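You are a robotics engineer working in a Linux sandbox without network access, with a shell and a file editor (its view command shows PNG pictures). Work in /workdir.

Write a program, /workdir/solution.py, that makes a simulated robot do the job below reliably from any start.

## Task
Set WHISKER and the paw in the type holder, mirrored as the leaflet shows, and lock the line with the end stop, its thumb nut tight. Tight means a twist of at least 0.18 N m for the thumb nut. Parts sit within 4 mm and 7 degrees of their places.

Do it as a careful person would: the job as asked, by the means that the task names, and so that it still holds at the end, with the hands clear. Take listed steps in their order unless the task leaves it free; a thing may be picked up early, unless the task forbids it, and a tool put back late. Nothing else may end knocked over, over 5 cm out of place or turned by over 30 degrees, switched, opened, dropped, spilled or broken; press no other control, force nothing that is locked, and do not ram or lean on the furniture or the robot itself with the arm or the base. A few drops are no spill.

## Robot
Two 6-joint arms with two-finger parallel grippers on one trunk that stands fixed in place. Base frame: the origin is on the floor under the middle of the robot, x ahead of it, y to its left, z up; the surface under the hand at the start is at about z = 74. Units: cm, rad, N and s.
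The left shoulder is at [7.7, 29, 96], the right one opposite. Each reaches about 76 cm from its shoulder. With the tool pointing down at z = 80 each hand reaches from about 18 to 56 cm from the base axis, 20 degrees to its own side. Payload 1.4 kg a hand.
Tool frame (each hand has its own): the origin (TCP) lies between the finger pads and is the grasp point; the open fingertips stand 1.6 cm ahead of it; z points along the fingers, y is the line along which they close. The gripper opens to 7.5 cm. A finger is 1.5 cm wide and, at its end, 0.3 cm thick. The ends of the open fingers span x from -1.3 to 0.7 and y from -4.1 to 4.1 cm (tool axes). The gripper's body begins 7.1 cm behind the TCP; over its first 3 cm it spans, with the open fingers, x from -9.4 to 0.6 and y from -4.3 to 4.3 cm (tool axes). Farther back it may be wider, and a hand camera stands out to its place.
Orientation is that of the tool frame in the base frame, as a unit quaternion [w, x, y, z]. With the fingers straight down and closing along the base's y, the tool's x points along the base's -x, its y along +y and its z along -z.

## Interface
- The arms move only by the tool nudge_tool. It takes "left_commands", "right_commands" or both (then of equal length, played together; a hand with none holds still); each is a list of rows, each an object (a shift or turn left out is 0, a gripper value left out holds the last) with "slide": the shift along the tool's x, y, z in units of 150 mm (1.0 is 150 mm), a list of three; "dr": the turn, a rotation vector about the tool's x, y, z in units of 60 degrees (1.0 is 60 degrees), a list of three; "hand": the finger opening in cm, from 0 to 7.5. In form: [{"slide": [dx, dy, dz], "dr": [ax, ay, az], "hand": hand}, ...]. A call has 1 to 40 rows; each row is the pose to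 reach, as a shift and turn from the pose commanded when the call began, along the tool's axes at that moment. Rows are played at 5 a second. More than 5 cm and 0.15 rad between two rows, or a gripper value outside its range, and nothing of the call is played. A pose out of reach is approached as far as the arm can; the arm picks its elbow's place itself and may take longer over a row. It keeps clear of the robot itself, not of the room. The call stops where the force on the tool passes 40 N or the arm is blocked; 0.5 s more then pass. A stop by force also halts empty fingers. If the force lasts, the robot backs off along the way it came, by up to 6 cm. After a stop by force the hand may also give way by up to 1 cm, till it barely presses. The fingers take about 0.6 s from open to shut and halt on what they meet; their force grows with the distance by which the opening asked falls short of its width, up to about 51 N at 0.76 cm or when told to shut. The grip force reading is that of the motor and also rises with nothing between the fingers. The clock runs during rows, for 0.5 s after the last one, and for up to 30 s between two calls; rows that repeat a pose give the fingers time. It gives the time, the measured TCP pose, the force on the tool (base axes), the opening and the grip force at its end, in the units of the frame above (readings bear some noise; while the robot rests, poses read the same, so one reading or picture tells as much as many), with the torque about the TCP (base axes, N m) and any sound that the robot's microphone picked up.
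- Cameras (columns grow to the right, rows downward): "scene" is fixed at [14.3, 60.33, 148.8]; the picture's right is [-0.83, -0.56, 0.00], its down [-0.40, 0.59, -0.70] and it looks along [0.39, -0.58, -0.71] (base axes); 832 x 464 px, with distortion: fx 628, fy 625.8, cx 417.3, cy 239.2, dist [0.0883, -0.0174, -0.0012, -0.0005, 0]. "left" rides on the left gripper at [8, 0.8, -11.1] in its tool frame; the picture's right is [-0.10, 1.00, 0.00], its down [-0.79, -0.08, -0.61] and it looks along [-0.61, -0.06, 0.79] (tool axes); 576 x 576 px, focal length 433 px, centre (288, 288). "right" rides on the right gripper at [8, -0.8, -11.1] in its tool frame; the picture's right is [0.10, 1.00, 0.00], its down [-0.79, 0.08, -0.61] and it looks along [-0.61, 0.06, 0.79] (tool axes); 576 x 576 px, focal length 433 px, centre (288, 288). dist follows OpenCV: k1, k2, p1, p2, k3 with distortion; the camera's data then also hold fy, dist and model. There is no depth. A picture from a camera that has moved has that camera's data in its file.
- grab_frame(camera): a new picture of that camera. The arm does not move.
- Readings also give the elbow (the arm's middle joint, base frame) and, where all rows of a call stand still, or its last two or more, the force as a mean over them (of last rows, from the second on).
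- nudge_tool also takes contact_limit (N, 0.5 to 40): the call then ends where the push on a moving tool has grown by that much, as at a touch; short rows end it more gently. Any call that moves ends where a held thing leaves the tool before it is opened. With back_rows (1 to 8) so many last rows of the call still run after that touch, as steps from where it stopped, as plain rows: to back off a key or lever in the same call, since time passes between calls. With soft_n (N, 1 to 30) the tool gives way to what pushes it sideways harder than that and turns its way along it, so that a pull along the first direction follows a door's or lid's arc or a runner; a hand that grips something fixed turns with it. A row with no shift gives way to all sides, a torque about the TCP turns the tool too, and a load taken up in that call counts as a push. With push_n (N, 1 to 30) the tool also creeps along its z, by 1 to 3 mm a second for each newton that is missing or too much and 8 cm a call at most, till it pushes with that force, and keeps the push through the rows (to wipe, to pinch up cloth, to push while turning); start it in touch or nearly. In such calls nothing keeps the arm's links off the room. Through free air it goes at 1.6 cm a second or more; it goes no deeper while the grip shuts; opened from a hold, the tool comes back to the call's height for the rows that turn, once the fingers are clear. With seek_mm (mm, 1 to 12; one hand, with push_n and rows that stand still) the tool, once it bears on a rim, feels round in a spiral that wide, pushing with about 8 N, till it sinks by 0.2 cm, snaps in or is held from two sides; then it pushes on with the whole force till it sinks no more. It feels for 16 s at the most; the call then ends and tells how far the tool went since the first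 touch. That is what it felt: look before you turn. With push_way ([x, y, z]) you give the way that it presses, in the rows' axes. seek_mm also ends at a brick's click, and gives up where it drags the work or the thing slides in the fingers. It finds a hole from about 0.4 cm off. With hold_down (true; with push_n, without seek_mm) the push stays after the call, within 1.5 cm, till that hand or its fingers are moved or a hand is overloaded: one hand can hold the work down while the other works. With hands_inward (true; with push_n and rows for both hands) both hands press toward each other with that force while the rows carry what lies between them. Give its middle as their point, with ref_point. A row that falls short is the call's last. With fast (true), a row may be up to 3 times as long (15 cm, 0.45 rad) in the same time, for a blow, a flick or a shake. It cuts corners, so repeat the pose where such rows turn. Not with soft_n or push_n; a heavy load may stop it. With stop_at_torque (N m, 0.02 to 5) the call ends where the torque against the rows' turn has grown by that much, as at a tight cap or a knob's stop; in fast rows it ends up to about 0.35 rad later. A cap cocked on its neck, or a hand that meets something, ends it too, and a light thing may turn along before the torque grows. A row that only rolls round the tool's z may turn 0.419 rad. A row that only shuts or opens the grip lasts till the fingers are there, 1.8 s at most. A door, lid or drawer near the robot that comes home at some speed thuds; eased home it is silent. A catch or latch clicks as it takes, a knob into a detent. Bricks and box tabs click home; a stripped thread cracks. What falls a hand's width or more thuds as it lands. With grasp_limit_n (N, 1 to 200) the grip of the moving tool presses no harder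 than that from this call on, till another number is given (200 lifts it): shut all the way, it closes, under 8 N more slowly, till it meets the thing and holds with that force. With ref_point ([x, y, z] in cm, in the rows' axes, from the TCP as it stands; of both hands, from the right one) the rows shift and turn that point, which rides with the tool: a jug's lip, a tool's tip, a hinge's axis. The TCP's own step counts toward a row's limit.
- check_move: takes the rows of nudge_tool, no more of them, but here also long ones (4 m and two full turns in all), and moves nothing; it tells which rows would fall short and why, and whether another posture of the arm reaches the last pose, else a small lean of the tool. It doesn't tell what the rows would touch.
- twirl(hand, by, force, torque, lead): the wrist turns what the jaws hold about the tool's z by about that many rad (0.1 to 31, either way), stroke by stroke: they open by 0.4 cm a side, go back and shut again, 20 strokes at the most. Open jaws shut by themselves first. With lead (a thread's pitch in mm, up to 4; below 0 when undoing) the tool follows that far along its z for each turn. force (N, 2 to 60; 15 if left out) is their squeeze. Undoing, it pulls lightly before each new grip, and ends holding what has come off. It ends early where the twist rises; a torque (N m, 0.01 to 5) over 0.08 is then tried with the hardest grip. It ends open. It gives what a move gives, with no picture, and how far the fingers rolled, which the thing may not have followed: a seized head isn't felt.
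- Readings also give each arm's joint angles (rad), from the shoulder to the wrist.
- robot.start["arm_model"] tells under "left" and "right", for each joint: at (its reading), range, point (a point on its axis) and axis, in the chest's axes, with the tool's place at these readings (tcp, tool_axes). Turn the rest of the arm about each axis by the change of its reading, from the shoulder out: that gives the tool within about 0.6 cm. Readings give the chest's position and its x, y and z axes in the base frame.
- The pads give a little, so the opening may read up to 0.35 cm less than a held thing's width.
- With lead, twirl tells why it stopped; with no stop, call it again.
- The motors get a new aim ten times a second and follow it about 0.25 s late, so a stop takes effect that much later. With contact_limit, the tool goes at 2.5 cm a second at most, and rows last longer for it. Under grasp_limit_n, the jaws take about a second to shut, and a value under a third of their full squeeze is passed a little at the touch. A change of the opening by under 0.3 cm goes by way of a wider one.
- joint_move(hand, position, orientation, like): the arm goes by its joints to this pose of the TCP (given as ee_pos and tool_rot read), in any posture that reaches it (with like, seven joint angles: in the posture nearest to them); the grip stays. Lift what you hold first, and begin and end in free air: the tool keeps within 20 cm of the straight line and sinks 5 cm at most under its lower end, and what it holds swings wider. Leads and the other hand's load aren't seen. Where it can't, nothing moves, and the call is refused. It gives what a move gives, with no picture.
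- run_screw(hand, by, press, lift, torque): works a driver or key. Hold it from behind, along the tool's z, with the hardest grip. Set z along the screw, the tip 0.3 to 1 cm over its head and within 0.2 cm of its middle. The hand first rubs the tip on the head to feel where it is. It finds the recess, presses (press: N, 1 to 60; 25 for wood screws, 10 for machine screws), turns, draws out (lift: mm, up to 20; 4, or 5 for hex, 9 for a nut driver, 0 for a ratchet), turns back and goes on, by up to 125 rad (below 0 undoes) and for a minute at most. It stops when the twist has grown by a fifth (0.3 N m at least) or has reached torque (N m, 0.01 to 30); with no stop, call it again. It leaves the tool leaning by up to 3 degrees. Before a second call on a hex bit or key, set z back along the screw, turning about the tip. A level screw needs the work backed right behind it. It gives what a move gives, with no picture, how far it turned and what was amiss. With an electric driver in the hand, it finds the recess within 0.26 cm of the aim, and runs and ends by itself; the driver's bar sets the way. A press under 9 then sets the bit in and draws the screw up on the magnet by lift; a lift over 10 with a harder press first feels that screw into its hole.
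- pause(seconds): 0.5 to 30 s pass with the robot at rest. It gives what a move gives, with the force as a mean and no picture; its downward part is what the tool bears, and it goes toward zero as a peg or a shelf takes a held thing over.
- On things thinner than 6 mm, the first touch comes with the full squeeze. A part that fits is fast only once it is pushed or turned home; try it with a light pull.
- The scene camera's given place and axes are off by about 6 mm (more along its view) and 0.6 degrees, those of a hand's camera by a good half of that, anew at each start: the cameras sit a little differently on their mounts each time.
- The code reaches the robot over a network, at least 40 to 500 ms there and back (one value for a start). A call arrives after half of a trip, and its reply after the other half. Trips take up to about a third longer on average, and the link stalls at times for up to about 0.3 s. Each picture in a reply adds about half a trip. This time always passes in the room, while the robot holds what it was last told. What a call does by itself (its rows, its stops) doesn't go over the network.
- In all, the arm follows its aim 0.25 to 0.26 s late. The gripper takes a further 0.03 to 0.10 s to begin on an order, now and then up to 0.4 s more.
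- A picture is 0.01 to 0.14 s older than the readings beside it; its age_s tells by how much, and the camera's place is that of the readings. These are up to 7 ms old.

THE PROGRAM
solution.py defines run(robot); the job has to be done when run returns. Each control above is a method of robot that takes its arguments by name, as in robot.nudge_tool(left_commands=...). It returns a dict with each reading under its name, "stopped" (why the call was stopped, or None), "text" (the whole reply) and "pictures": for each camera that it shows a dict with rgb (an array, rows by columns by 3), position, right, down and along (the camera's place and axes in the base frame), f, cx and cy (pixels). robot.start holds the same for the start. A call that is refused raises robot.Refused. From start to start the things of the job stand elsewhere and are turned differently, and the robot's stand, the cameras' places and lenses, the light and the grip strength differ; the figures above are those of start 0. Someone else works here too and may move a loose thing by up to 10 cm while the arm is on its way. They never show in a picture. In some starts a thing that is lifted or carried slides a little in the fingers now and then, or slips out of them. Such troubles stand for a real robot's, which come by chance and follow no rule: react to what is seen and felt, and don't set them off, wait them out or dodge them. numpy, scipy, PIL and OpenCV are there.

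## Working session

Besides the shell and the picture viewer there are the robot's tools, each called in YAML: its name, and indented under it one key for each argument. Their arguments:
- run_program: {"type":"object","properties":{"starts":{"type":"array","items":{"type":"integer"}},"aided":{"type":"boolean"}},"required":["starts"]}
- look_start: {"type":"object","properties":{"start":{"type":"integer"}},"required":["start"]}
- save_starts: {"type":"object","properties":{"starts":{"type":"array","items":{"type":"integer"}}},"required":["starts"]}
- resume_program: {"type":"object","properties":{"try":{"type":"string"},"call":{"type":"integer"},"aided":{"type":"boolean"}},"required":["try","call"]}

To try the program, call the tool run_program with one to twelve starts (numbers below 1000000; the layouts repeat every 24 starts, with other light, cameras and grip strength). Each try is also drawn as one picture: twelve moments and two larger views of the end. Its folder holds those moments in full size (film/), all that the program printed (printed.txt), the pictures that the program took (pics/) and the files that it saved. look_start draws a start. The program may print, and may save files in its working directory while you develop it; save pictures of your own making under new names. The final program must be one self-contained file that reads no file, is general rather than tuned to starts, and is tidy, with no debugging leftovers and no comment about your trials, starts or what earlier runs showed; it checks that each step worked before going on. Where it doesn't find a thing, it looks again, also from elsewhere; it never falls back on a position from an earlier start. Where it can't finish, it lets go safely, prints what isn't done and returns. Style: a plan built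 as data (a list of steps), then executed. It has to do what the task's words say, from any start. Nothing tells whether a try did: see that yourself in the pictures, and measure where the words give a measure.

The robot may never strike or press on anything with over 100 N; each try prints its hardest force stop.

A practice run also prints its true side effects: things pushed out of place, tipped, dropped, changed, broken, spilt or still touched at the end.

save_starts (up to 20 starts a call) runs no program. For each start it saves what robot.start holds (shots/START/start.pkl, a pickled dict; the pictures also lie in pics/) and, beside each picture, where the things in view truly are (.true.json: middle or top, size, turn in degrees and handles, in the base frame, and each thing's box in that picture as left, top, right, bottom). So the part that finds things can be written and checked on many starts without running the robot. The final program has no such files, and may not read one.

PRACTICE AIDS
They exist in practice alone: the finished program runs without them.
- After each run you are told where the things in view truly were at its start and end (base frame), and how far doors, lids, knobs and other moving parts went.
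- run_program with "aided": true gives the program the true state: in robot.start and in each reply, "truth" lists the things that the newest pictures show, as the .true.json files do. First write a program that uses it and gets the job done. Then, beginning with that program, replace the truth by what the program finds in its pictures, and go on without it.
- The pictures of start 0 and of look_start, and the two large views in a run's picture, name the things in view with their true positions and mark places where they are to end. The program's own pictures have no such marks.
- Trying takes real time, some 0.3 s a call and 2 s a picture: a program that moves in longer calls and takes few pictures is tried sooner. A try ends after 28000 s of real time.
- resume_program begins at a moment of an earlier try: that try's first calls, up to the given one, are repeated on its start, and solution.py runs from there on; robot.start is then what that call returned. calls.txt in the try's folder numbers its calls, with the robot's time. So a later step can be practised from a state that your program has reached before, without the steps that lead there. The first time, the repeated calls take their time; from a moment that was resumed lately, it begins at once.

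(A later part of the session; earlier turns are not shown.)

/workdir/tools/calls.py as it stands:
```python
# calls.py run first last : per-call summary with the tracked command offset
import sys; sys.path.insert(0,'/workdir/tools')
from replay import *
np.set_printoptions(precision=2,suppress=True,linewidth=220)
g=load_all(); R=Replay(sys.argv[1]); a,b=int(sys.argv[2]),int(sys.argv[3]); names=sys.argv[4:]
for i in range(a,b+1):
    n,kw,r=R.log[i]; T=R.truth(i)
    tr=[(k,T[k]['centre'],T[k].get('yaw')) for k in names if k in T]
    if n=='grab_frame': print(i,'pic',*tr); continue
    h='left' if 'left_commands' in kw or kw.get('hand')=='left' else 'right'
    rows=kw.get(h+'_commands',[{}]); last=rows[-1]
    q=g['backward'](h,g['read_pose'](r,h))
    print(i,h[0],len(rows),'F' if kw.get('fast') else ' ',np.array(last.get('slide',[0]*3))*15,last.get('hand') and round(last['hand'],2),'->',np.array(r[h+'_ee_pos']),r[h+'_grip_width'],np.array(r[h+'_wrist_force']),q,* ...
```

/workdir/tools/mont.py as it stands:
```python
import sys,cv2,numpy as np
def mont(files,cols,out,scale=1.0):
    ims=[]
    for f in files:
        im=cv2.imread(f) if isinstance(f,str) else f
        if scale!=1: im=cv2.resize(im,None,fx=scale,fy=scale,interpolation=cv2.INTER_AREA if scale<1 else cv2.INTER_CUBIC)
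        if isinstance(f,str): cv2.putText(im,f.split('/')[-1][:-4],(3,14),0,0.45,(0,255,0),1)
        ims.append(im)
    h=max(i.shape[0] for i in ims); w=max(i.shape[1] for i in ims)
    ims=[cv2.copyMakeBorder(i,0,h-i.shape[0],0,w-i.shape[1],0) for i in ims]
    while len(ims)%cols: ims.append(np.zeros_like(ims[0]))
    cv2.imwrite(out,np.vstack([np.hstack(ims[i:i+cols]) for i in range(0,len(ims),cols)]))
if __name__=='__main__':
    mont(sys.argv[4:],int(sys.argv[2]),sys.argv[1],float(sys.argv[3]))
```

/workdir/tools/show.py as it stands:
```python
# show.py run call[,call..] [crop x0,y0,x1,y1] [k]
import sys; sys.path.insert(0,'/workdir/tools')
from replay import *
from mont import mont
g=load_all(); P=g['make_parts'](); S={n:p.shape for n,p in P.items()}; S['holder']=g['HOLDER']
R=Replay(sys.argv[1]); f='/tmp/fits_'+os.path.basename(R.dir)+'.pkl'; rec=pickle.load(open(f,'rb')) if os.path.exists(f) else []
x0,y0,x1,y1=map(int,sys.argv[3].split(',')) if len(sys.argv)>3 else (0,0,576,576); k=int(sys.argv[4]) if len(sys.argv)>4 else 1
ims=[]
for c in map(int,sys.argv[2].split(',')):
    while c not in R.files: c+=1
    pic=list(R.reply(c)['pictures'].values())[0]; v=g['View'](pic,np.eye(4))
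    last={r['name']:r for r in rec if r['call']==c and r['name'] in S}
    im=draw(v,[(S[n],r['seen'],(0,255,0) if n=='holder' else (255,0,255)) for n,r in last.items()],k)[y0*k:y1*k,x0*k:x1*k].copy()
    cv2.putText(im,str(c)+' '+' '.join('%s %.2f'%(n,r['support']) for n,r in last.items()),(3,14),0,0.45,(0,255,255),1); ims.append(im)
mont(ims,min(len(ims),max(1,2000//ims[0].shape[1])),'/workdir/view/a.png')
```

```bash
cd /workdir; grep -n 'put the thumb' -A45 runs/032_start4/printed.txt | head -70 | cut -c1-220; grep -c . runs/032_start22/printed.txt; grep -B1 SETBACK runs/032_start22/printed.txt; grep '^@' runs/032_start22/printed.txt | tr '\n' ';'
```

```text
162:@341 put the thumb nut on the stud t=618
163-@341 fetch thumb nut t=618
164-route thumb nut 0.1 n 0 left tilt 0 skew 0 q 0 [38.37 -2.38] True
165-  near thumb nut 0.84 1.00 [-0.23  0.53  0.35] -0.0 z 74.35
166-  near thumb nut 0.76 1.00 [ 0.18  0.08 -0.14] 0.0 z 74.21
167-  down [ 0.1  -0.19  0.32] q2 1.17
168-  down [-0.05 -0.03 -0.25] q2 1.16
169-  down [-0.05 -0.04  0.08] q2 1.17
170-   hold 0.90 0.68 [ 0.04 -0.03 -0.18] 1.3
171-   hold 0.81 0.67 [-0.05 -0.01  0.04] 0.4 | holder 0.67 3.5 [0. 0. 0.] | at [ 0.04 -0.2   2.93] [-2.9  1.2  1.1] | err [-0.06 -0.21  0.43]
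172-   hold 0.83 0.67 [-0.02 -0.02  0.01] 0.6 | holder 0.72 3.4 [-0.34  0.02 -0.13] | at [ 0.4  -0.    2.86] [-0.9 -0.7 -0.3] | err [ 0.2  -0.05  0.36]
173-   hold 0.83 0.67 [-0.01 -0.01  0.  ] 0.3 | holder 0.73 2.9 [ 0.35  0.02 -0.04] | at [-0.28 -0.16  2.97] [-0.3 -0.1  0. ] | err [-0.11 -0.06  0.47]
174-   hold 0.87 0.67 [-0.03  0.    0.02] 0.4 | holder 0.76 2.9 [ 0.14 -0.02  0.01] | at [-0.15  0.09  2.34] [0.3 0.  0.3] | err [-0.1  -0.07  0.44]
175-   hold 0.88 0.67 [-0.02  0.    0.01] 0.7 | holder 0.79 3.0 [-0.29  0.01 -0.06] | at [0.2  0.19 1.76] [0.5 0.2 0.1] | err [ 0.2  -0.1   0.36]
176-   hold 0.91 0.66 [-0.03  0.    0.02] 0.6 | holder 0.80 3.2 [-0.26  0.01 -0.09] | at [0.22 0.19 1.79] [ 0.8 -0.3 -0. ] | err [ 0.22 -0.1   0.39]
177-   hold 0.88 0.66 [-0.03  0.    0.02] 0.8 | holder 0.80 3.0 [-0.1  -0.02 -0.04] | at [0.19 0.18 1.81] [ 1.  -1.1  0. ] | err [ 0.19 -0.12  0.41]
178-   hold 0.91 0.67 [-0.03 -0.    0.02] 0.8 | holder 0.80 2.9 [ 0.42  0.   -0.07] | at [-0.36  0.07  1.82] [ 1.6 -1.4  0.1] | err [-0.08 -0.12  0.42]
179-   hold 0.87 0.67 [-0.02 -0.01  0.01] 0.6 | holder 0.83 2.9 [-0.07  0.04  0.13] | at [-0.28 -0.03  1.89] [-0.2 -0.1  0.1] | err [ 0.09 -0.18  0.49]
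180-   hold 0.84 0.67 [-0.03 -0.    0.02] 0.7 | holder 0.83 2.8 [ 0.06  0.02 -0.06] | at [-0.3   0.09  1.8 ] [0.2 0.  0.1] | err [ 0.11 -0.16  0.4 ]
181-   hold 0.89 0.67 [-0.02  0.    0.01] 0.5 | holder 0.79 2.7 [-0.03  0.01 -0.02] | at [-0.19  0.1   1.78] [ 0.4  0.3 -0. ] | err [ 0.22 -0.14  0.38]
182-   hold 0.90 0.66 [-0.02 -0.    0.01] 0.7 | holder 0.78 2.7 [ 0.37  0.03 -0.02] | at [-0.53  0.08  1.8 ] [ 0.8  0.6 -0. ] | err [-0.12 -0.16  0.4 ]
183-   hold 0.87 0.66 [-0.02 -0.    0.01] 0.6 | holder 0.84 2.6 [-0.15  0.04  0.  ] | at [-0.23  0.09  1.84] [1.1 1.4 0.1] | err [ 0.08 -0.18  0.44]
184-   hold 0.90 0.65 [-0.03  0.    0.02] 0.6 | holder 0.81 4.0 [-0.33 -0.    0.08] | at [ 0.63 -0.02  1.95] [-0.3 -0.2 -0.3] | err [ 0.24 -0.14  0.45]
185-   hold 0.91 0.66 [-0.03 -0.    0.02] 0.6 | holder 0.83 3.4 [0.04 0.   0.01] | at [0.29 0.03 2.  ] [-0.2 -0.  -0.3] | err [ 0.16 -0.2   0.4 ]
186-   hold 0.88 0.65 [-0.03  0.    0.02] 0.5 | holder 0.85 3.4 [ 0.09  0.   -0.1 ] | at [0.16 0.15 1.79] [0.2 0.1 0.1] | err [ 0.07 -0.18  0.39]
187-   hold 0.88 0.65 [-0.02  0.    0.01] 0.5 | holder 0.83 3.5 [ 0.03 -0.01 -0.04] | at [0.17 0.17 1.82] [0.7 0.1 0.1] | err [ 0.07 -0.16  0.42]
188-   hold 0.85 0.66 [-0.01  0.    0.  ] 0.3 | holder 0.83 3.5 [ 0.04  0.02 -0.05] | at [0.12 0.15 1.84] [ 1.1  0.3 -0.1] | err [ 0.03 -0.18  0.44]
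189-   hold 0.91 0.66 [-0. -0. -0.] 0.2 | holder 0.83 3.4 [ 0.04  0.   -0.05] | at [0.23 0.14 1.84] [1.6 0.4 0. ] | err [ 0.13 -0.19  0.44]
190-   hold 0.91 0.66 [-0.   -0.   -0.01] 0.3 | holder 0.82 3.3 [-0.16 -0.01  0.1 ] | at [0.23 0.16 2.02] [-0.3 -0.1 -0.3] | err [ 0.14 -0.17  0.42]
191-   hold 0.88 0.65 [-0.02  0.    0.02] 0.3 | holder 0.81 3.2 [-0.05  0.01  0.07] | at [0.19 0.06 1.95] [-0.1 -0.  -0.1] | err [ 0.19 -0.23  0.45]
192-   hold 0.92 0.65 [-0.01  0.    0.02] 0.4 | holder 0.82 2.9 [ 0.07 -0.   -0.08] | at [0.04 0.18 1.76] [ 0.  -0.   0.1] | err [ 0.17 -0.17  0.36]
193-   hold 0.88 0.66 [-0.02 -0.    0.  ] 0.7 | holder 0.81 2.9 [-0.08 -0.02 -0.07] | at [0.03 0.26 1.8 ] [0.3 0.  0. ] | err [ 0.16 -0.09  0.4 ]
194-   hold 0.85 0.66 [-0.01 -0.   -0.  ] 0.7 | holder 0.82 2.9 [-0.04  0.05 -0.04] | at [0.02 0.22 1.81] [ 0.5 -0.2  0.1] | err [ 0.15 -0.13  0.41]
195-   hold 0.90 0.66 [-0.02 -0.    0.01] 0.7 | holder 0.82 2.9 [-0.   -0.02 -0.01] | at [0.01 0.24 1.82] [ 0.7 -0.2  0.2] | err [ 0.14 -0.11  0.42]
196-   hold 0.90 0.66 [-0.03 -0.    0.02] 0.8 | holder 0.80 2.8 [0.36 0.04 0.07] | at [-0.34 -0.19  2.12] [-0.2  0.2  0.2] | err [-0.13 -0.19  0.42]
197-   hold 0.87 0.66 [-0.03 -0.    0.03] 0.6 | holder 0.81 2.9 [-0.33  0.02  0.03] | at [ 0.29 -0.22  2.02] [-0.3  0.1  0.4] | err [ 0.28 -0.2   0.42]
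198-   hold 0.88 0.65 [-0.04 -0.    0.03] 0.5 | holder 0.80 2.8 [ 0.32 -0.    0.01] | at [-0.27 -0.3   1.98] [-0.2  0.1 -0.3] | err [-0.19 -0.24  0.48]
199-   hold 0.89 0.66 [-0.03 -0.    0.02] 0.4 | holder 0.84 2.7 [-0.23  0.02 -0.03] | at [ 0.1  -0.22  2.01] [-0.3 -0.2  0.1] | err [ 0.08 -0.2   0.41]
200-   hold 0.89 0.65 [-0.02  0.    0.02] 0.4 | holder 0.83 2.9 [-0.08 -0.02 -0.1 ] | at [ 0.13 -0.    1.8 ] [ 0.3 -0.   0.1] | err [ 0.19 -0.16  0.4 ]
201-   hold 0.85 0.66 [-0.01 -0.    0.01] 0.3 | holder 0.78 2.8 [ 0.27  0.02 -0.06] | at [-0.2  -0.03  1.85] [0.7 0.  0.2] | err [-0.14 -0.19  0.45]
202-   hold 0.86 0.66 [-0.01 -0.    0.01] 0.2 | holder 0.83 2.8 [-0.16  0.06 -0.05] | at [ 0.09 -0.09  1.82] [1.  0.2 0.1] | err [ 0.14 -0.25  0.42]
203-   hold 0.87 0.65 [-0.02  0.    0.02] 0.3 | holder 0.82 2.9 [-0.13  0.   -0.03] | at [ 0.1  -0.06  1.86] [ 0.9  0.2 -0. ] | err [ 0.15 -0.22  0.46]
204:put the thumb nut on the stud: the thumb nut doesn't go in
205-SETBACK
206:@424 put the thumb nut on the stud t=764
207-  put 0.6 [ 0.14 -0.11 -0.03]
208-  near thumb nut 0.88 1.00 [-0.07  0.03  0.32] 0.0 z 74.36
209-@437 fetch thumb nut t=785
210-route thumb nut 0.0 n 0 left tilt 0 skew 0 q 0 [33.53 20.24] True
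211-  near thumb nut 0.82 1.00 [-0.19 -0.05  0.1 ] 0.0 z 74.46
212-  near thumb nut 0.89 1.00 [ 0.2  -0.04 -0.22] -0.0 z 74.24
213-  down [ 0.11 -0.06  0.23] q2 2.09
214-  down [-0.07  0.01 -0.01] q2 2.10
215-   hold 0.91 0.66 [ 0.11 -0.03 -0.3 ] 0.6
216-   hold 0.91 0.67 [ 0.09 -0.01 -0.12] 0.7 | holder 0.67 3.9 [0. 0. 0.] | at [0.64 0.9  4.27] [1.7 0.6 0.5] | err [0.11 0.3  0.37]
217-   hold 0.87 0.66 [-0.02 -0.01  0.  ] 0.4 | holder 0.73 2.8 [ 0.35  0.22 -0.01] | at [-0.28 -0.14  3.35] [-0.4  0.3  0.2] | err [-0.2  -0.08  0.45]
218-   hold 0.92 0.65 [-0.04  0.    0.03] 0.7 | holder 0.76 2.8 [0.09 0.02 0.01] | at [-0.12 -0.03  2.2 ] [-0.1  0.1  0.2] | err [-0.1 -0.1  0.4]
219-   hold 0.95 0.65 [-0.06  0.    0.05] 1.0 | holder 0.82 2.9 [-0.16  0.05 -0.02] | at [-0.02 -0.16  0.99] [-0.6  0.4  0. ] | err [ 0.01 -0.23  0.39]
220-   hold 0.97 0.65 [-0.05  0.    0.05] 0.6 | holder 0.81 2.9 [-0.03  0.03 -0.06] | at [-0.02 -0.18  1.01] [-0.8  0.3  0.1] | err [ 0.   -0.25  0.41]
221-   hold 0.95 0.65 [-0.04  0.    0.04] 0.3 | holder 0.82 2.9 [-0.01  0.02 -0.01] | at [-0.01 -0.2   1.02] [-1.1  0.3  0.1] | err [ 0.11 -0.23  0.42]
222-   hold 0.94 0.65 [-0.02  0.    0.03] 0.2 | holder 0.79 2.8 [0.3  0.02 0.02] | at [-0.24 -0.21  1.03] [-1.8  0.3  0.1] | err [-0.12 -0.25  0.43]
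223-   hold 0.90 0.65 [-0.    0.    0.02] 0.5 | holder 0.80 2.9 [-0.05 -0.02  0.04] | at [-0.21 -0.17  1.88] [-0.2  0.1 -0. ] | err [-0.19 -0.24  0.48]
224-   hold 0.97 0.65 [-0.03 -0.    0.02] 1.1 | holder 0.83 2.9 [-0.22 -0.01 -0.02] | at [-0.03 -0.21  1.01] [-0.5  0.1  0.2] | err [-0.01 -0.27  0.41]
225-   hold 0.96 0.65 [-0.03  0.    0.03] 0.6 | holder 0.80 2.8 [ 0.09 -0.02 -0.03] | at [-0.26 -0.2   1.04] [-0.9 -0.  -0. ] | err [-0.24 -0.27  0.44]
226-   hold 0.95 0.65 [-0.02  0.    0.02] 0.2 | holder 0.82 2.9 [-0.22  0.03 -0.01] | at [-0.02 -0.22  1.04] [-1.4 -0.2  0.1] | err [ 0.   -0.29  0.44]
227-   hold 0.97 0.65 [-0.02  0.    0.04] 0.9 | holder 0.81 2.8 [-0.11 -0.   -0.01] | at [ 0.02 -0.24  1.04] [-2.1 -0.5  0.3] | err [ 0.04 -0.31  0.44]
228-   hold 0.92 0.65 [0.02 0.   0.01] 1.2 | holder 0.79 2.8 [ 0.43 -0.05  0.04] | at [-0.17 -0.1   1.98] [0.1 0.1 0.2] | err [-0.24 -0.2   0.48]
229-   hold 0.90 0.65 [0.01 0.   0.02] 0.9 | holder 0.82 3.7 [-0.45 -0.    0.01] | at [ 0.69 -0.17  1.96] [0.1 0.2 0. ] | err [ 0.17 -0.23  0.46]
230-   hold 0.93 0.65 [0.01 0.   0.01] 0.8 | holder 0.77 2.8 [ 0.34 -0.    0.01] | at [-0.13  0.06  2.06] [ 0.   0.  -0.2] | err [-0.26 -0.18  0.46]
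231-   hold 0.91 0.65 [0.01 0.   0.01] 0.6 | holder 0.81 3.3 [-0.18  0.02 -0.  ] | at [ 0.34 -0.02  1.96] [-0.  -0.2  0.1] | err [-0.01 -0.23  0.46]
415
set the I type: the I doesn't go in
SETBACK
--
set the S type: the S isn't where it was
SETBACK
--
set the end stop over the stud: the end stop faces another way
SETBACK
--
set the end stop over the stud: the end stop faces another way
SETBACK
--
put the thumb nut on the stud: the thumb nut doesn't go in
SETBACK
--
tighten the thumb nut: the left arm was stopped
SETBACK
@0 look the bench over t=0;@27 set the W type t=57;@27 fetch W t=57;@47 fetch W t=119;@66 fetch W t=158;@82 fetch W t=200;@113 set the H type t=260;@113 fetch H t=260;@134 fetch H t=307;@174 set the I type t=393;@174 fetch I t=393;@258 set the I type t=575;@271 fetch I t=602;@300 set the S type t=658;@300 fetch S t=658;@304 set the S type t=667;@310 fetch S t=677;@337 fetch S t=745;@386 set the K type t=850;@386 fetch K t=850;@411 fetch K t=908;@445 set the E type t=980;@445 fetch E t=980;@471 set the R type t=1032;@471 fetch R t=1032;@504 set the paw type t=1100;@504 fetch paw t=1100;@563 set the end stop over the stud t=1227;@563 fetch end stop t=1227;@587 set the end stop over the stud t=1280;@593 fetch end stop t=1289;@595 set the end stop over the stud t=1292;@601 fetch end stop t=1300;@629 put the thumb nut on the stud t=1357;@629 fetch thumb nut t=1357;@699 put the thumb nut on the stud t=1508;@712 fetch thumb nut t=1535;@756 tighten the thumb nut t=1624;@830 tighten the thumb nut t=1880;@850 check the line t=1919;
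```

```bash
cd /workdir; sed -n '/@629 put the thumb/,/@756/p' runs/032_start22/printed.txt | cut -c1-170 | awk 'NR<14 || NR>42'; python3 tools/calls.py 032_start7 183 192 S I | cut -c1-250; sed -n 78,90p runs/032_start7/printed.txt | cut -c1-200
```

```text
@629 put the thumb nut on the stud t=1357
@629 fetch thumb nut t=1357
route thumb nut 0.0 n 0 left tilt 0 skew 0 q 0 [48.71 24.63] True
  near thumb nut 0.91 1.00 [0.33 0.05 0.34] 0.0 z 74.34
  near thumb nut 0.85 1.00 [ 0.13 -0.12 -0.05] -0.0 z 74.29
  down [-0.08 -0.06 -0.07] q2 1.22
   hold 0.90 0.65 [ 0.31 -0.04 -0.15] 1.0
   hold 0.87 0.65 [ 0.07 -0.01 -0.09] 0.3 | holder 0.70 4.4 [0. 0. 0.] | at [-0.92 -0.24  3.3 ] [-1.8  1.4  2.1] | err [-0.15 -0.33  0.4 ]
   hold 0.87 0.65 [ 0.01 -0.02 -0.03] 0.1 | holder 0.63 5.9 [-0.07  0.03 -0.04] | at [0.03 0.09 3.12] [-0.  -0.5 -0.3] | err [-0.11  0.09  0.22]
   hold 0.87 0.65 [-0.02 -0.    0.01] 0.3 | holder 0.64 5.3 [ 0.01  0.07 -0.02] | at [-0.07 -0.07  2.23] [-0.3 -0.1 -0.3] | err [-0.09 -0.02  0.23]
   hold 0.89 0.65 [-0.03  0.    0.04] 0.3 | holder 0.67 4.6 [-0.    0.09 -0.11] | at [-0.03 -0.13  1.59] [-0.3  0.1 -0.1] | err [-0.15 -0.04  0.19]
   hold 0.88 0.65 [-0.04  0.    0.05] 0.7 | holder 0.67 4.7 [ 0.01  0.03 -0.03] | at [ 0.01 -0.14  1.61] [-0.7  0.3  0.1] | err [-0.11 -0.05  0.21]
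   hold 0.86 0.64 [-0.04  0.    0.03] 0.8 | holder 0.65 4.7 [-0.   -0.01 -0.03] | at [ 0.01 -0.06  1.61] [-1.2  0.5 -0. ] | err [-0.14 -0.07  0.21]
  near thumb nut 0.87 1.00 [-0.05  0.04 -0.04] 0.0 z 74.23
  near thumb nut 0.82 1.00 [ 0.18 -0.03 -0.06] 0.0 z 74.18
  down [0.15 0.08 0.4 ] q2 1.15
  down [0.23 0.09 0.35] q2 1.15
  down [ 0.5  -0.3   0.61] q2 1.13
  down [-0.42  0.2  -0.11] q2 1.19
  down [-0.21  0.1  -0.13] q2 1.17
   hold 0.84 0.62 [-0.01 -0.04 -0.01] 0.5
   hold 0.83 0.61 [-0.08 -0.01  0.08] 0.9 | holder 0.66 6.0 [0. 0. 0.] | at [ 0.07 -0.59  2.91] [-2.2  1.7  1.8] | err [-0.14 -0.15  0.21]
   hold 0.88 0.60 [-0.03 -0.01  0.03] 0.5 | holder 0.66 5.3 [ 0.05 -0.03 -0.1 ] | at [0.07 0.05 2.78] [ 0.  -0.1 -0.1] | err [-0.08  0.04  0.08]
   hold 0.86 0.60 [-0.04 -0.01  0.04] 0.5 | holder 0.65 5.2 [ 0.02 -0.01  0.01] | at [0.13 0.11 2.09] [-0.2 -0.  -0. ] | err [-0.05  0.01  0.19]
   hold 0.87 0.61 [-0.06  0.    0.07] 0.7 | holder 0.65 4.2 [ 0.1   0.02 -0.12] | at [-0.01 -0.01  1.53] [-0.1  0.   0. ] | err [-0.16 -0.01  0.13]
   hold 0.88 0.61 [-0.05  0.    0.05] 0.6 | holder 0.64 4.2 [ 0.06 -0.04 -0.08] | at [0.03 0.01 1.56] [ 0.1 -0.1 -0.1] | err [-0.12  0.    0.16]
   hold 0.87 0.61 [-0.04  0.    0.05] 0.5 | holder 0.65 4.2 [ 0.06 -0.02 -0.03] | at [0.01 0.01 1.59] [-0.   0.4 -0. ] | err [-0.14  0.01  0.19]
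   hold 0.87 0.61 [-0.04  0.    0.04] 0.4 | holder 0.65 4.1 [-0.09  0.09 -0.02] | at [-0.02  0.02  1.62] [-0.2  0.3 -0.1] | err [-0.17  0.01  0.22]
   hold 0.90 0.60 [-0.03 -0.    0.04] 0.3 | holder 0.64 3.9 [-0.04 -0.03  0.08] | at [-0.27 -0.04  1.77] [-0.2  0.2 -0.1] | err [-0.1  -0.04  0.27]
   hold 0.83 0.60 [-0.02 -0.    0.02] 0.3 | holder 0.68 4.0 [0.06 0.01 0.04] | at [-0.23 -0.2   2.01] [-0.3  0.5  0.3] | err [-0.22 -0.05  0.31]
   hold 0.87 0.61 [-0.02  0.    0.02] 0.2 | holder 0.65 4.0 [-0.08  0.02  0.01] | at [-0.14 -0.    1.92] [-0.1  0.1 -0.1] | err [-0.19 -0.04  0.22]
   hold 0.93 0.61 [-0.04  0.01  0.02] 0.9 | holder 0.69 3.9 [ 0.07 -0.   -0.02] | at [-0.31 -0.03  0.83] [-0.4  0.1 -0.1] | err [-0.23  0.    0.23]
   hold 0.93 0.61 [-0.04  0.    0.03] 0.9 | holder 0.71 3.8 [ 0.11 -0.04 -0.03] | at [-0.3  -0.06  0.86] [-0.3  0.1  0. ] | err [-0.23 -0.04  0.26]
  SET thumb nut 0.89 0.68 [-0.22 -0.08  0.33] [-1.02  1.08  0.03] | err [-0.15 -0.06  0.33]
@756 tighten the thumb nut t=1624
183 pic ('S', [49.0, 5.7, 75.1], 178.0) ('I', [45.6, 24.4, 76.3], -6.0)
184 l 14 F [0.86 0.07 4.12] 4.2 -> [48.58  5.58 78.41] 4.19 [ 1.6 -0.2 -0.4] [0.52 0.96 1.18 0.77 1.69 0.44] ('S', [49.0, 5.7, 75.1], 178.0) ('I', [45.6, 24.4, 76.3], -6.0) 
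185 pic ('S', [49.0, 5.7, 75.1], 178.0) ('I', [45.6, 24.4, 76.3], -6.0)
186 l 13 F [0.37 0.03 1.67] 3.0 -> [48.85  5.51 76.76] 3.01 [ 0.1 -1.3  0.3] [0.52 1.   1.18 0.73 1.69 0.45] ('S', [49.0, 5.7, 75.1], 178.0) ('I', [45.6, 24.4, 76.3], -6.0) 
187 l 9 F [0.04 0.03 0.05] 3.0 -> [48.73  5.55 76.33] 3.01 [ 3.6 -1.7 -0.7] [0.52 1.01 1.18 0.73 1.69 0.45] ('S', [49.0, 5.7, 75.1], 178.0) ('I', [45.6, 24.4, 76.3], -6.0) 
188 l 1   [0. 0. 0.] 0.0 -> [48.75  5.57 76.32] 1.76 [-2.2  1.5 -0.1] [0.52 1.01 1.18 0.73 1.69 0.45] ('S', [49.0, 5.4, 75.2], 177.0) ('I', [45.6, 24.4, 76.3], -6.0) 
189 l 11 F [-0.39 -0.08 -1.32] None -> [48.94  5.34 78.28] 0.0 [-0.4 -0.6  0.6] [0.52 0.98 1.16 0.77 1.68 0.45] ('S', [49.3, 6.2, 75.1], -178.0) ('I', [45.6, 24.4, 76.3], -6.0) stopped in row 11 (left hand): the held thing left the tool; the commande
190 l 2   [-0.28 -0.03 -0.21] None -> [48.94  5.33 78.28] 0.0 [-1.9  1.7 -0.7] [0.52 0.98 1.16 0.77 1.68 0.45] ('S', [49.3, 6.2, 75.1], -178.0) ('I', [45.6, 24.4, 76.3], -6.0) 
191 l 1   [0. 0. 0.] 1.2 -> [48.95  5.33 78.29] 1.22 [-2.5  2.5 -0.2] [0.52 0.98 1.16 0.77 1.68 0.45] ('S', [49.3, 6.2, 75.1], -178.0) ('I', [45.6, 24.4, 76.3], -6.0) 
192 l 2   [-1.11 -0.03 -4.09] None -> [48.55  5.57 80.46] 1.22 [ 0.6  0.9 -3.5] [0.52 0.96 1.09 0.88 1.68 0.45] ('S', [49.3, 6.2, 75.1], -178.0) ('I', [45.6, 24.4, 76.3], -6.0) 
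  SET I 0.75 0.65 [-0.03 -0.01 -0.12] [ 0.52  0.12 -0.29] | err [ 0.28  0.05 -0.07]
@181 set the S type t=365
@181 fetch S t=365
route S 1.8 n 0 left tilt 15 skew 0 q 0 [49.29  5.03] True
  near S 0.78 1.00 [ 0.21  0.1  -0.08] -0.4 z 73.92
  near S 0.81 1.00 [0.05 0.02 0.26] 0.6 z 74.17
  down [ 0.14 -0.18  0.28] q2 1.18
  down [ 0.02 -0.14 -0.15] q2 1.18
   !! 189 stopped in row 11 (left hand): the held thing left the tool; the commanded pose is now the measured one ["left joints allow a turn about the tool's z of: [2.618, -1.571]", 'stopped in row 11
set the S type: the left arm was stopped
SETBACK
@189 set the S type t=384
@196 fetch S t=393
```

```bash
cd /workdir; cat src/c_view.py
```

```text
# ---------------------------------------------------------------------------------- pictures

@dataclass
class Fit:
    """Where a thing was found, the share of its edges that is in view and of those that the picture bears
    out, the covariance of what the picture alone tells (shift and turn about the shape's middle) and, of
    the holder, how well its ends and its label show."""
    pose: np.ndarray
    support: float = 0.0
    shown: float = 0.0
    cov: np.ndarray = None
    marks: float = 0.0

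    @property
    def merit(self):
        return self.support + 0.04 * self.marks

    @property
    def sure(self):
        return self.support > 0.45 and self.marks > 1.3 and self.merit > 0.58 and self.shown > 0.15

    def follow(self, new, shape, drift):
        """Weigh this against a newer fit, the thing having drifted by about so much in between."""
        middle = shift(*shape.middle)
        change = to_vector(inverse(self.pose @ middle) @ new.pose @ middle)
        prior = self.cov + np.diag(drift) ** 2
        weight = np.linalg.inv(prior + new.cov)
        if change @ weight @ change > 25:
            return new
        gain = prior @ weight
        pose = self.pose @ middle @ from_vector(gain @ change) @ inverse(middle)
        return Fit(pose, new.support, new.shown, prior - gain @ prior, new.marks)


class View:
    """An undistorted picture, the pose of its camera and the mask of what the own hand hides."""

    def __init__(self, picture, pose=None):
        rgb = picture["rgb"]
        self.matrix = np.array([[picture["f"], 0, picture["cx"] - 0.5],
                                [0, picture.get("fy", picture["f"]), picture["cy"] - 0.5], [0, 0, 1]])
        if picture.get("dist") is not None:
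            rgb = cv2.undistort(rgb, self.matrix, np.asarray(picture["dist"], float))
        self.rgb = rgb.astype(np.float32)
        self.tone = cv2.GaussianBlur(np.log(self.rgb + 20), (0, 0), 0.6)
        self.pose = self.given_pose(picture) if pose is None else pose
        self.free = np.ones(rgb.shape[:2], np.uint8)

    @staticmethod
    def given_pose(picture):
        pose = shift(*picture["position"])
        u, _, v = np.linalg.svd(np.c_[picture["right"], picture["down"], picture["along"]])
        pose[:3, :3] = u @ v
        return pose

    def pixels(self, points):
        p = carry(inverse(self.pose), points) @ self.matrix.T
        return p[..., :2] / np.maximum(p[..., 2:], 1e-3)

    def cover(self, points, margin=3):
        """Mask the convex solid with these corners."""
        outline = [cv2.convexHull(np.round(self.pixels(points)).astype(np.int32))]
        cv2.fillPoly(self.free, outline, 0)
        cv2.polylines(self.free, outline, True, 0, 2 * margin)

    @staticmethod
    def sample(image, pixels, mode=cv2.INTER_LINEAR):
        pixels = pixels.astype(np.float32)
        out = cv2.remap(image, pixels.reshape(len(pixels), -1, 2), None, mode)
        return out.reshape(pixels.shape[:-1] + image.shape[2:])

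    def shows(self, pixels):
        return self.sample(self.free, pixels, cv2.INTER_NEAREST) > 0

    def plan(self, pose, xs, ys):
        """The colours on a grid in the x-y plane of the pose, and where they are valid."""
        x, y = np.meshgrid(xs, ys)
        pixels = self.pixels(carry(pose, np.dstack([x, y, np.zeros_like(x)])))
        return self.sample(self.rgb, pixels), self.shows(pixels)

    def edges(self, shape, pose, index):
        """Where these edge points are in the picture, and which way their edges run there."""
        points = carry(pose, shape.points[index])
        pixels = self.pixels(points)
        along = self.pixels(points + 0.01 * shape.tangents[index] @ pose[:3, :3].T) - pixels
        return pixels, along / (np.linalg.norm(along, axis=1, keepdims=True) + 1e-9)

    @cached_property
    def edge_maps(self):
        """For eight directions: how clearly an edge runs that way near each pixel."""
        gx, gy = (cv2.Sobel(self.tone, -1, *d, scale=1 / 8) for d in ((1, 0), (0, 1)))
        contrast = np.array([np.linalg.norm(gy * np.cos(a) - gx * np.sin(a), axis=2)
                             for a in np.arange(8, dtype=np.float32) * np.pi / 8])
        strength = (contrast - np.roll(contrast, 4, axis=0)) / (contrast + 0.08) * self.free
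        return np.pad(ndimage.gaussian_filter(strength, (0, 1.2, 1.2))[:, 1:-1, 1:-1], ((0, 0), (1, 1), (1, 1)))

    def scan(self, shape, poses, slides):
        """Shift the shape in each of these poses by each of the slides; gives the pose with the most edges."""
        best = (-np.inf, None)
        for pose in poses:
            index = shape.seen_from(carry(inverse(pose), self.pose[:3, 3]))[::2]
            along = self.edges(shape, pose, index)[1]
            at = np.rint(self.pixels(carry(pose, shape.points[index]) + slides[:, None])).astype(int)
            at = np.clip(at, 0, np.array(self.free.shape[::-1]) - 1)
            ways = np.rint(np.arctan2(along[:, 1], along[:, 0]) * 8 / np.pi).astype(int) % 8
            scores = self.edge_maps[ways, at[..., 1], at[..., 0]].mean(1)
            if scores.max() > best[0]:
                best = scores.max(), shift(*slides[scores.argmax()]) @ pose
        return best[1]

    def edge_profiles(self, shape, pose, reach, others):
        """For the visible edge points: the picture's contrast at half pixels across each edge, and how
        far the point goes across it with a small shift and turn of the shape about its middle."""
        index = shape.seen_from(carry(inverse(pose), self.pose[:3, 3]))
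        possible = len(index)
        points = carry(pose, shape.points[index])
        clear = self.shows(self.pixels(points)) if possible else np.zeros(0, bool)
        for other, place in others:
            back = inverse(place)
            clear &= ~other.hides(carry(back, points), carry(back, self.pose[:3, 3]))
        index, points = index[clear], points[clear]
        if len(index) < 12:
            return None
        pixels, along = self.edges(shape, pose, index)
        across = along[:, ::-1] * [1, -1]
        slope = np.stack([np.sum((self.pixels(points + 0.01 * axis) - pixels) * across, 1) * 100
                          for axis in pose[:3, :3].T], 1)
        jacobian = np.c_[slope, np.cross(shape.points[index] - shape.middle, slope)]
        steps = np.arange(-2 * reach - 1, 2 * reach + 2) / 2
        line = pixels[:, None] + steps[:, None] * across[:, None]
        tone = sum(self.sample(self.tone, line + k * along[:, None]) for k in (-1.0, 0.0, 1.0)) / 3
        contrast = np.linalg.norm(tone[:, 2:] - tone[:, :-2], axis=2)
        valid = self.shows(line)
        contrast[~(valid[:, 2:] & valid[:, :-2])] = 0
        return contrast, jacobian, len(index) / possible

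    def fit(self, shape, pose, spread, others=(), reach=8):
        """Lay the shape's edges on those of the picture. spread: how unsure the first guess is, as
        shifts along and turns about the shape's axes."""
        spread = np.asarray(spread, float)
        start = pose

        def moved(vector):
            return start @ shift(*shape.middle) @ from_vector(vector) @ shift(*-shape.middle)

        vector = np.zeros(6)
        if reach > 2:
            found = self.edge_profiles(shape, pose, reach, others)
            if found is None:
                return Fit(pose)
            vector = self.search(*found[:2], spread, reach)
        for _ in range(3):
            found = self.edge_profiles(shape, moved(vector), 3, others)
            if found is None:
                return Fit(pose)
            contrast, jacobian, shown = found
            peaks, weights = self.peaks(contrast)
            change, rows = np.zeros(6), np.arange(len(peaks))
            for scale in (1.2, 0.9, 0.7, 0.6):
                misses = peaks - (jacobian @ change)[:, None]
                likely = weights / (1 + (misses / scale) ** 2) ** 2
                best = likely.argmax(1)
                weighted = jacobian.T * likely[rows, best]
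                change = np.linalg.solve(weighted @ jacobian + np.diag(spread ** -2),
                                         weighted @ peaks[rows, best] - vector / spread ** 2)
            vector = vector + change
        hits = (np.abs(misses[rows, best]) < 0.9) * weights[rows, best]
        cov = np.linalg.inv(weighted @ jacobian / 6 + np.diag([0.1] * 3 + [10.0] * 3))
        return Fit(moved(vector), float(hits.mean()), shown, cov)

    @staticmethod
    def search(contrast, jacobian, spread, reach):
        """Narrowing random searches for the small move that puts the most contrast under the edges."""
        rng = np.random.default_rng(0)
        keep = rng.permutation(len(contrast))[:250]
        contrast, jacobian = contrast[keep], jacobian[keep]
        strength = contrast / (contrast + 0.08)
        strength -= ndimage.gaussian_filter1d(strength, 8, axis=1, mode="nearest")
        tables = [np.pad(ndimage.gaussian_filter1d(strength, blur, axis=1), ((0, 0), (1, 1)))
                  for blur in (3.0, 2.5, 2.0, 1.5, 1.0, 0.7)]
        rows, results = np.arange(len(keep)), []
        for _ in range(1 + reach // 7):
            mean, cov = np.zeros(6), np.diag(spread ** 2)
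            for table in tables:
                tries = rng.multivariate_normal(mean, cov, 1000)
                columns = np.clip(np.rint(2 * (tries @ jacobian.T + reach)).astype(int) + 1, 0, table.shape[1] - 1)
                score = table[rows, columns].mean(1) - 0.001 * np.sum((tries / spread) ** 2, 1)
                best = tries[np.argsort(-score)[:30]]
                mean, cov = best[:8].mean(0), 1.3 * np.cov(best.T) + np.diag((0.02 * spread) ** 2)
            results.append((score.max(), mean))
        return max(results, key=lambda result: result[0])[1]

    @staticmethod
    def peaks(contrast):
        """The offsets in pixels and the weights of the contrast's maxima; elsewhere the weight is 0."""
        a, b, c = contrast[:, :-2], contrast[:, 1:-1], contrast[:, 2:]
        top = (b > a) & (b >= c) & (a > 0) & (c > 0)
        fine = np.where(top, 0.5 * (a - c) / np.minimum(a - 2 * b + c, -1e-9), 0)
        offsets = (np.arange(b.shape[1]) - (b.shape[1] - 1) / 2 + fine) / 2
        return offsets, top * b ** 2 / (b ** 2 + 0.04 ** 2)
```

```bash
cd /workdir; (python3 tools/rerun.py 032_start4 > /tmp/o1 2>&1 &) ; python3 tools/rerun.py 032_start22 | tail -1; cat /tmp/o1 | tail -1; python3 tools/show.py 032_start4 450,454,458 150,180,430,480 2
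```

```text
 259 855
```

View /workdir/view/a.png

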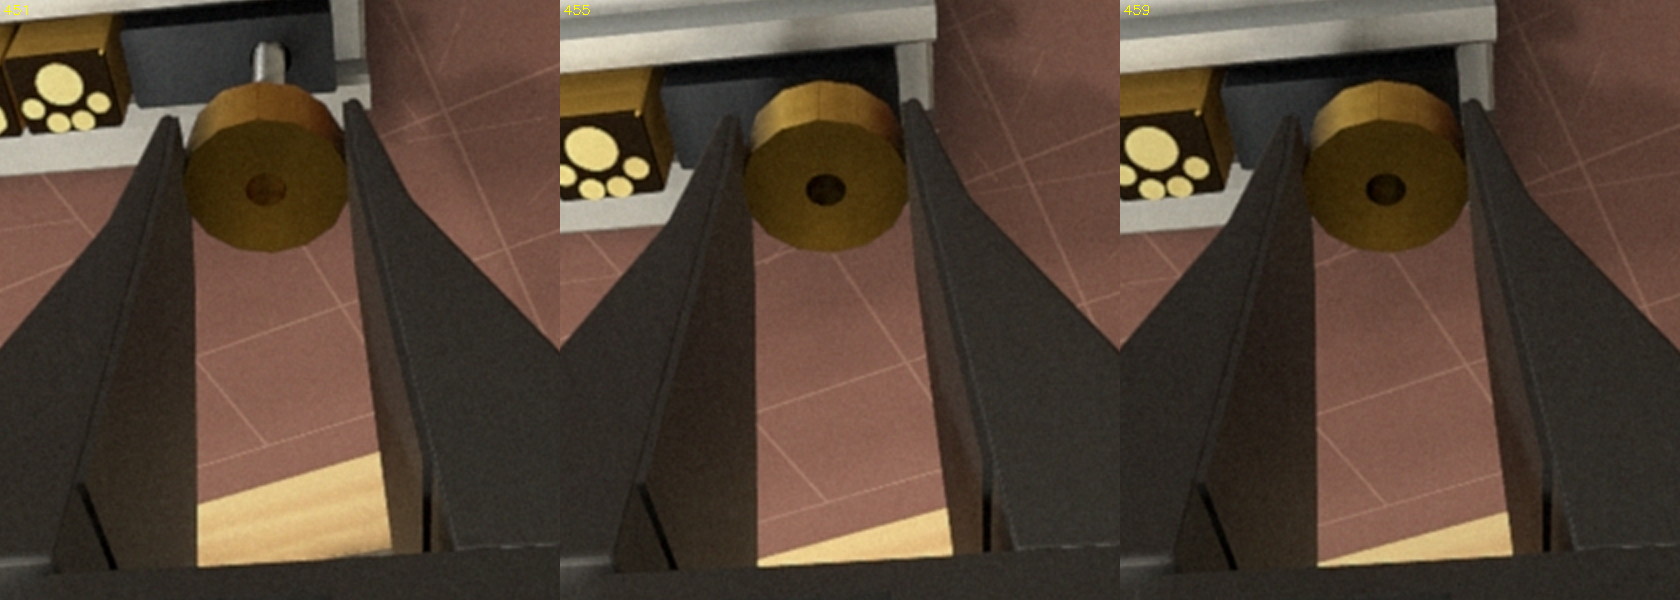

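```bash
cd /workdir; cat /tmp/o1; cat tools/cases.py | head -60; ls tools exp; python3 tools/show.py 032_start4 450,454,458 150,180,430,480 2
```

```text
import sys; sys.path.insert(0,'/workdir/tools')
from replay import *
g=load_all(); globals().update({k:v for k,v in g.items() if not k.startswith('__')})
P=make_parts(); names=list(P)
def cases(runs,per=4):
    for run in runs:
        R=Replay(run); rec=pickle.load(open('/tmp/fits_'+os.path.basename(R.dir)+'.pkl','rb')); G={}
        for c in sorted({r['call'] for r in rec if r['call']}):
            last={r['name']:r for r in rec if r['call']==c}; parts=[n for n in last if n in P]
            if 'holder' in last and len(parts)==1 and last['holder']['opening']<3: G.setdefault(parts[0],[]).append((c,last))
        for n,L in G.items():
            for c,last in L[::max(1,len(L)//per)]:
                r=last['holder']; T=R.truth(c); h,t=T['type holder'],T[n]
                p=carry(inverse(flat(*h['centre'][:2],h['yaw']*DEG)),t['centre'])-[0,0,t['size'][2]/2]
                pic=list(R.reply(c)['pictures'].values())[0]; X=r['cam']@last[n]['seen']; S=HOLDER
                for m in names[:names.index(n)]: S=S.joined(P[m].shape,P[m].place)
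                H=r['cam']@r['seen']; H=H@shift(((inverse(H)@X)[:3,3]-p)[0])
                yield run,c,n,pic,r,X,H,S,p
def mkview(pic,r):
    v=View(pic,r['eye'].copy())
    for bulk in FINGER_BULK:
        for f in both_fingers(bulk,r['opening']): v.cover(f,3)
    v.cover(box((-9.4,0.7),(-8,8),(-9,-6.1)),8); v.pose=r['cam']; return v
exp:
decay.py
dither.py
dither2.py
dither3.py
drag.py
first.py
job0.py
nut1.py
nut2.py
second.py
survey.py
third.py

tools:
build.py
cached.py
calib0.py
calls.py
cases.py
dev.py
dims.py
ed.py
ffit.py
gfit.py
hfit.py
hfit2.py
kin.py
kin2.py
mats.pkl
mkcache.py
mont.py
pfit.py
replay.py
rerun.py
show.py
summ.py
sv.py
t_bias.py
t_cal.py
t_ease.py
t_end.py
t_glide.py
t_hold.py
t_label.py
t_parts.py
t_plan.py
t_print.py
t_rel.py
t_spot.py
```

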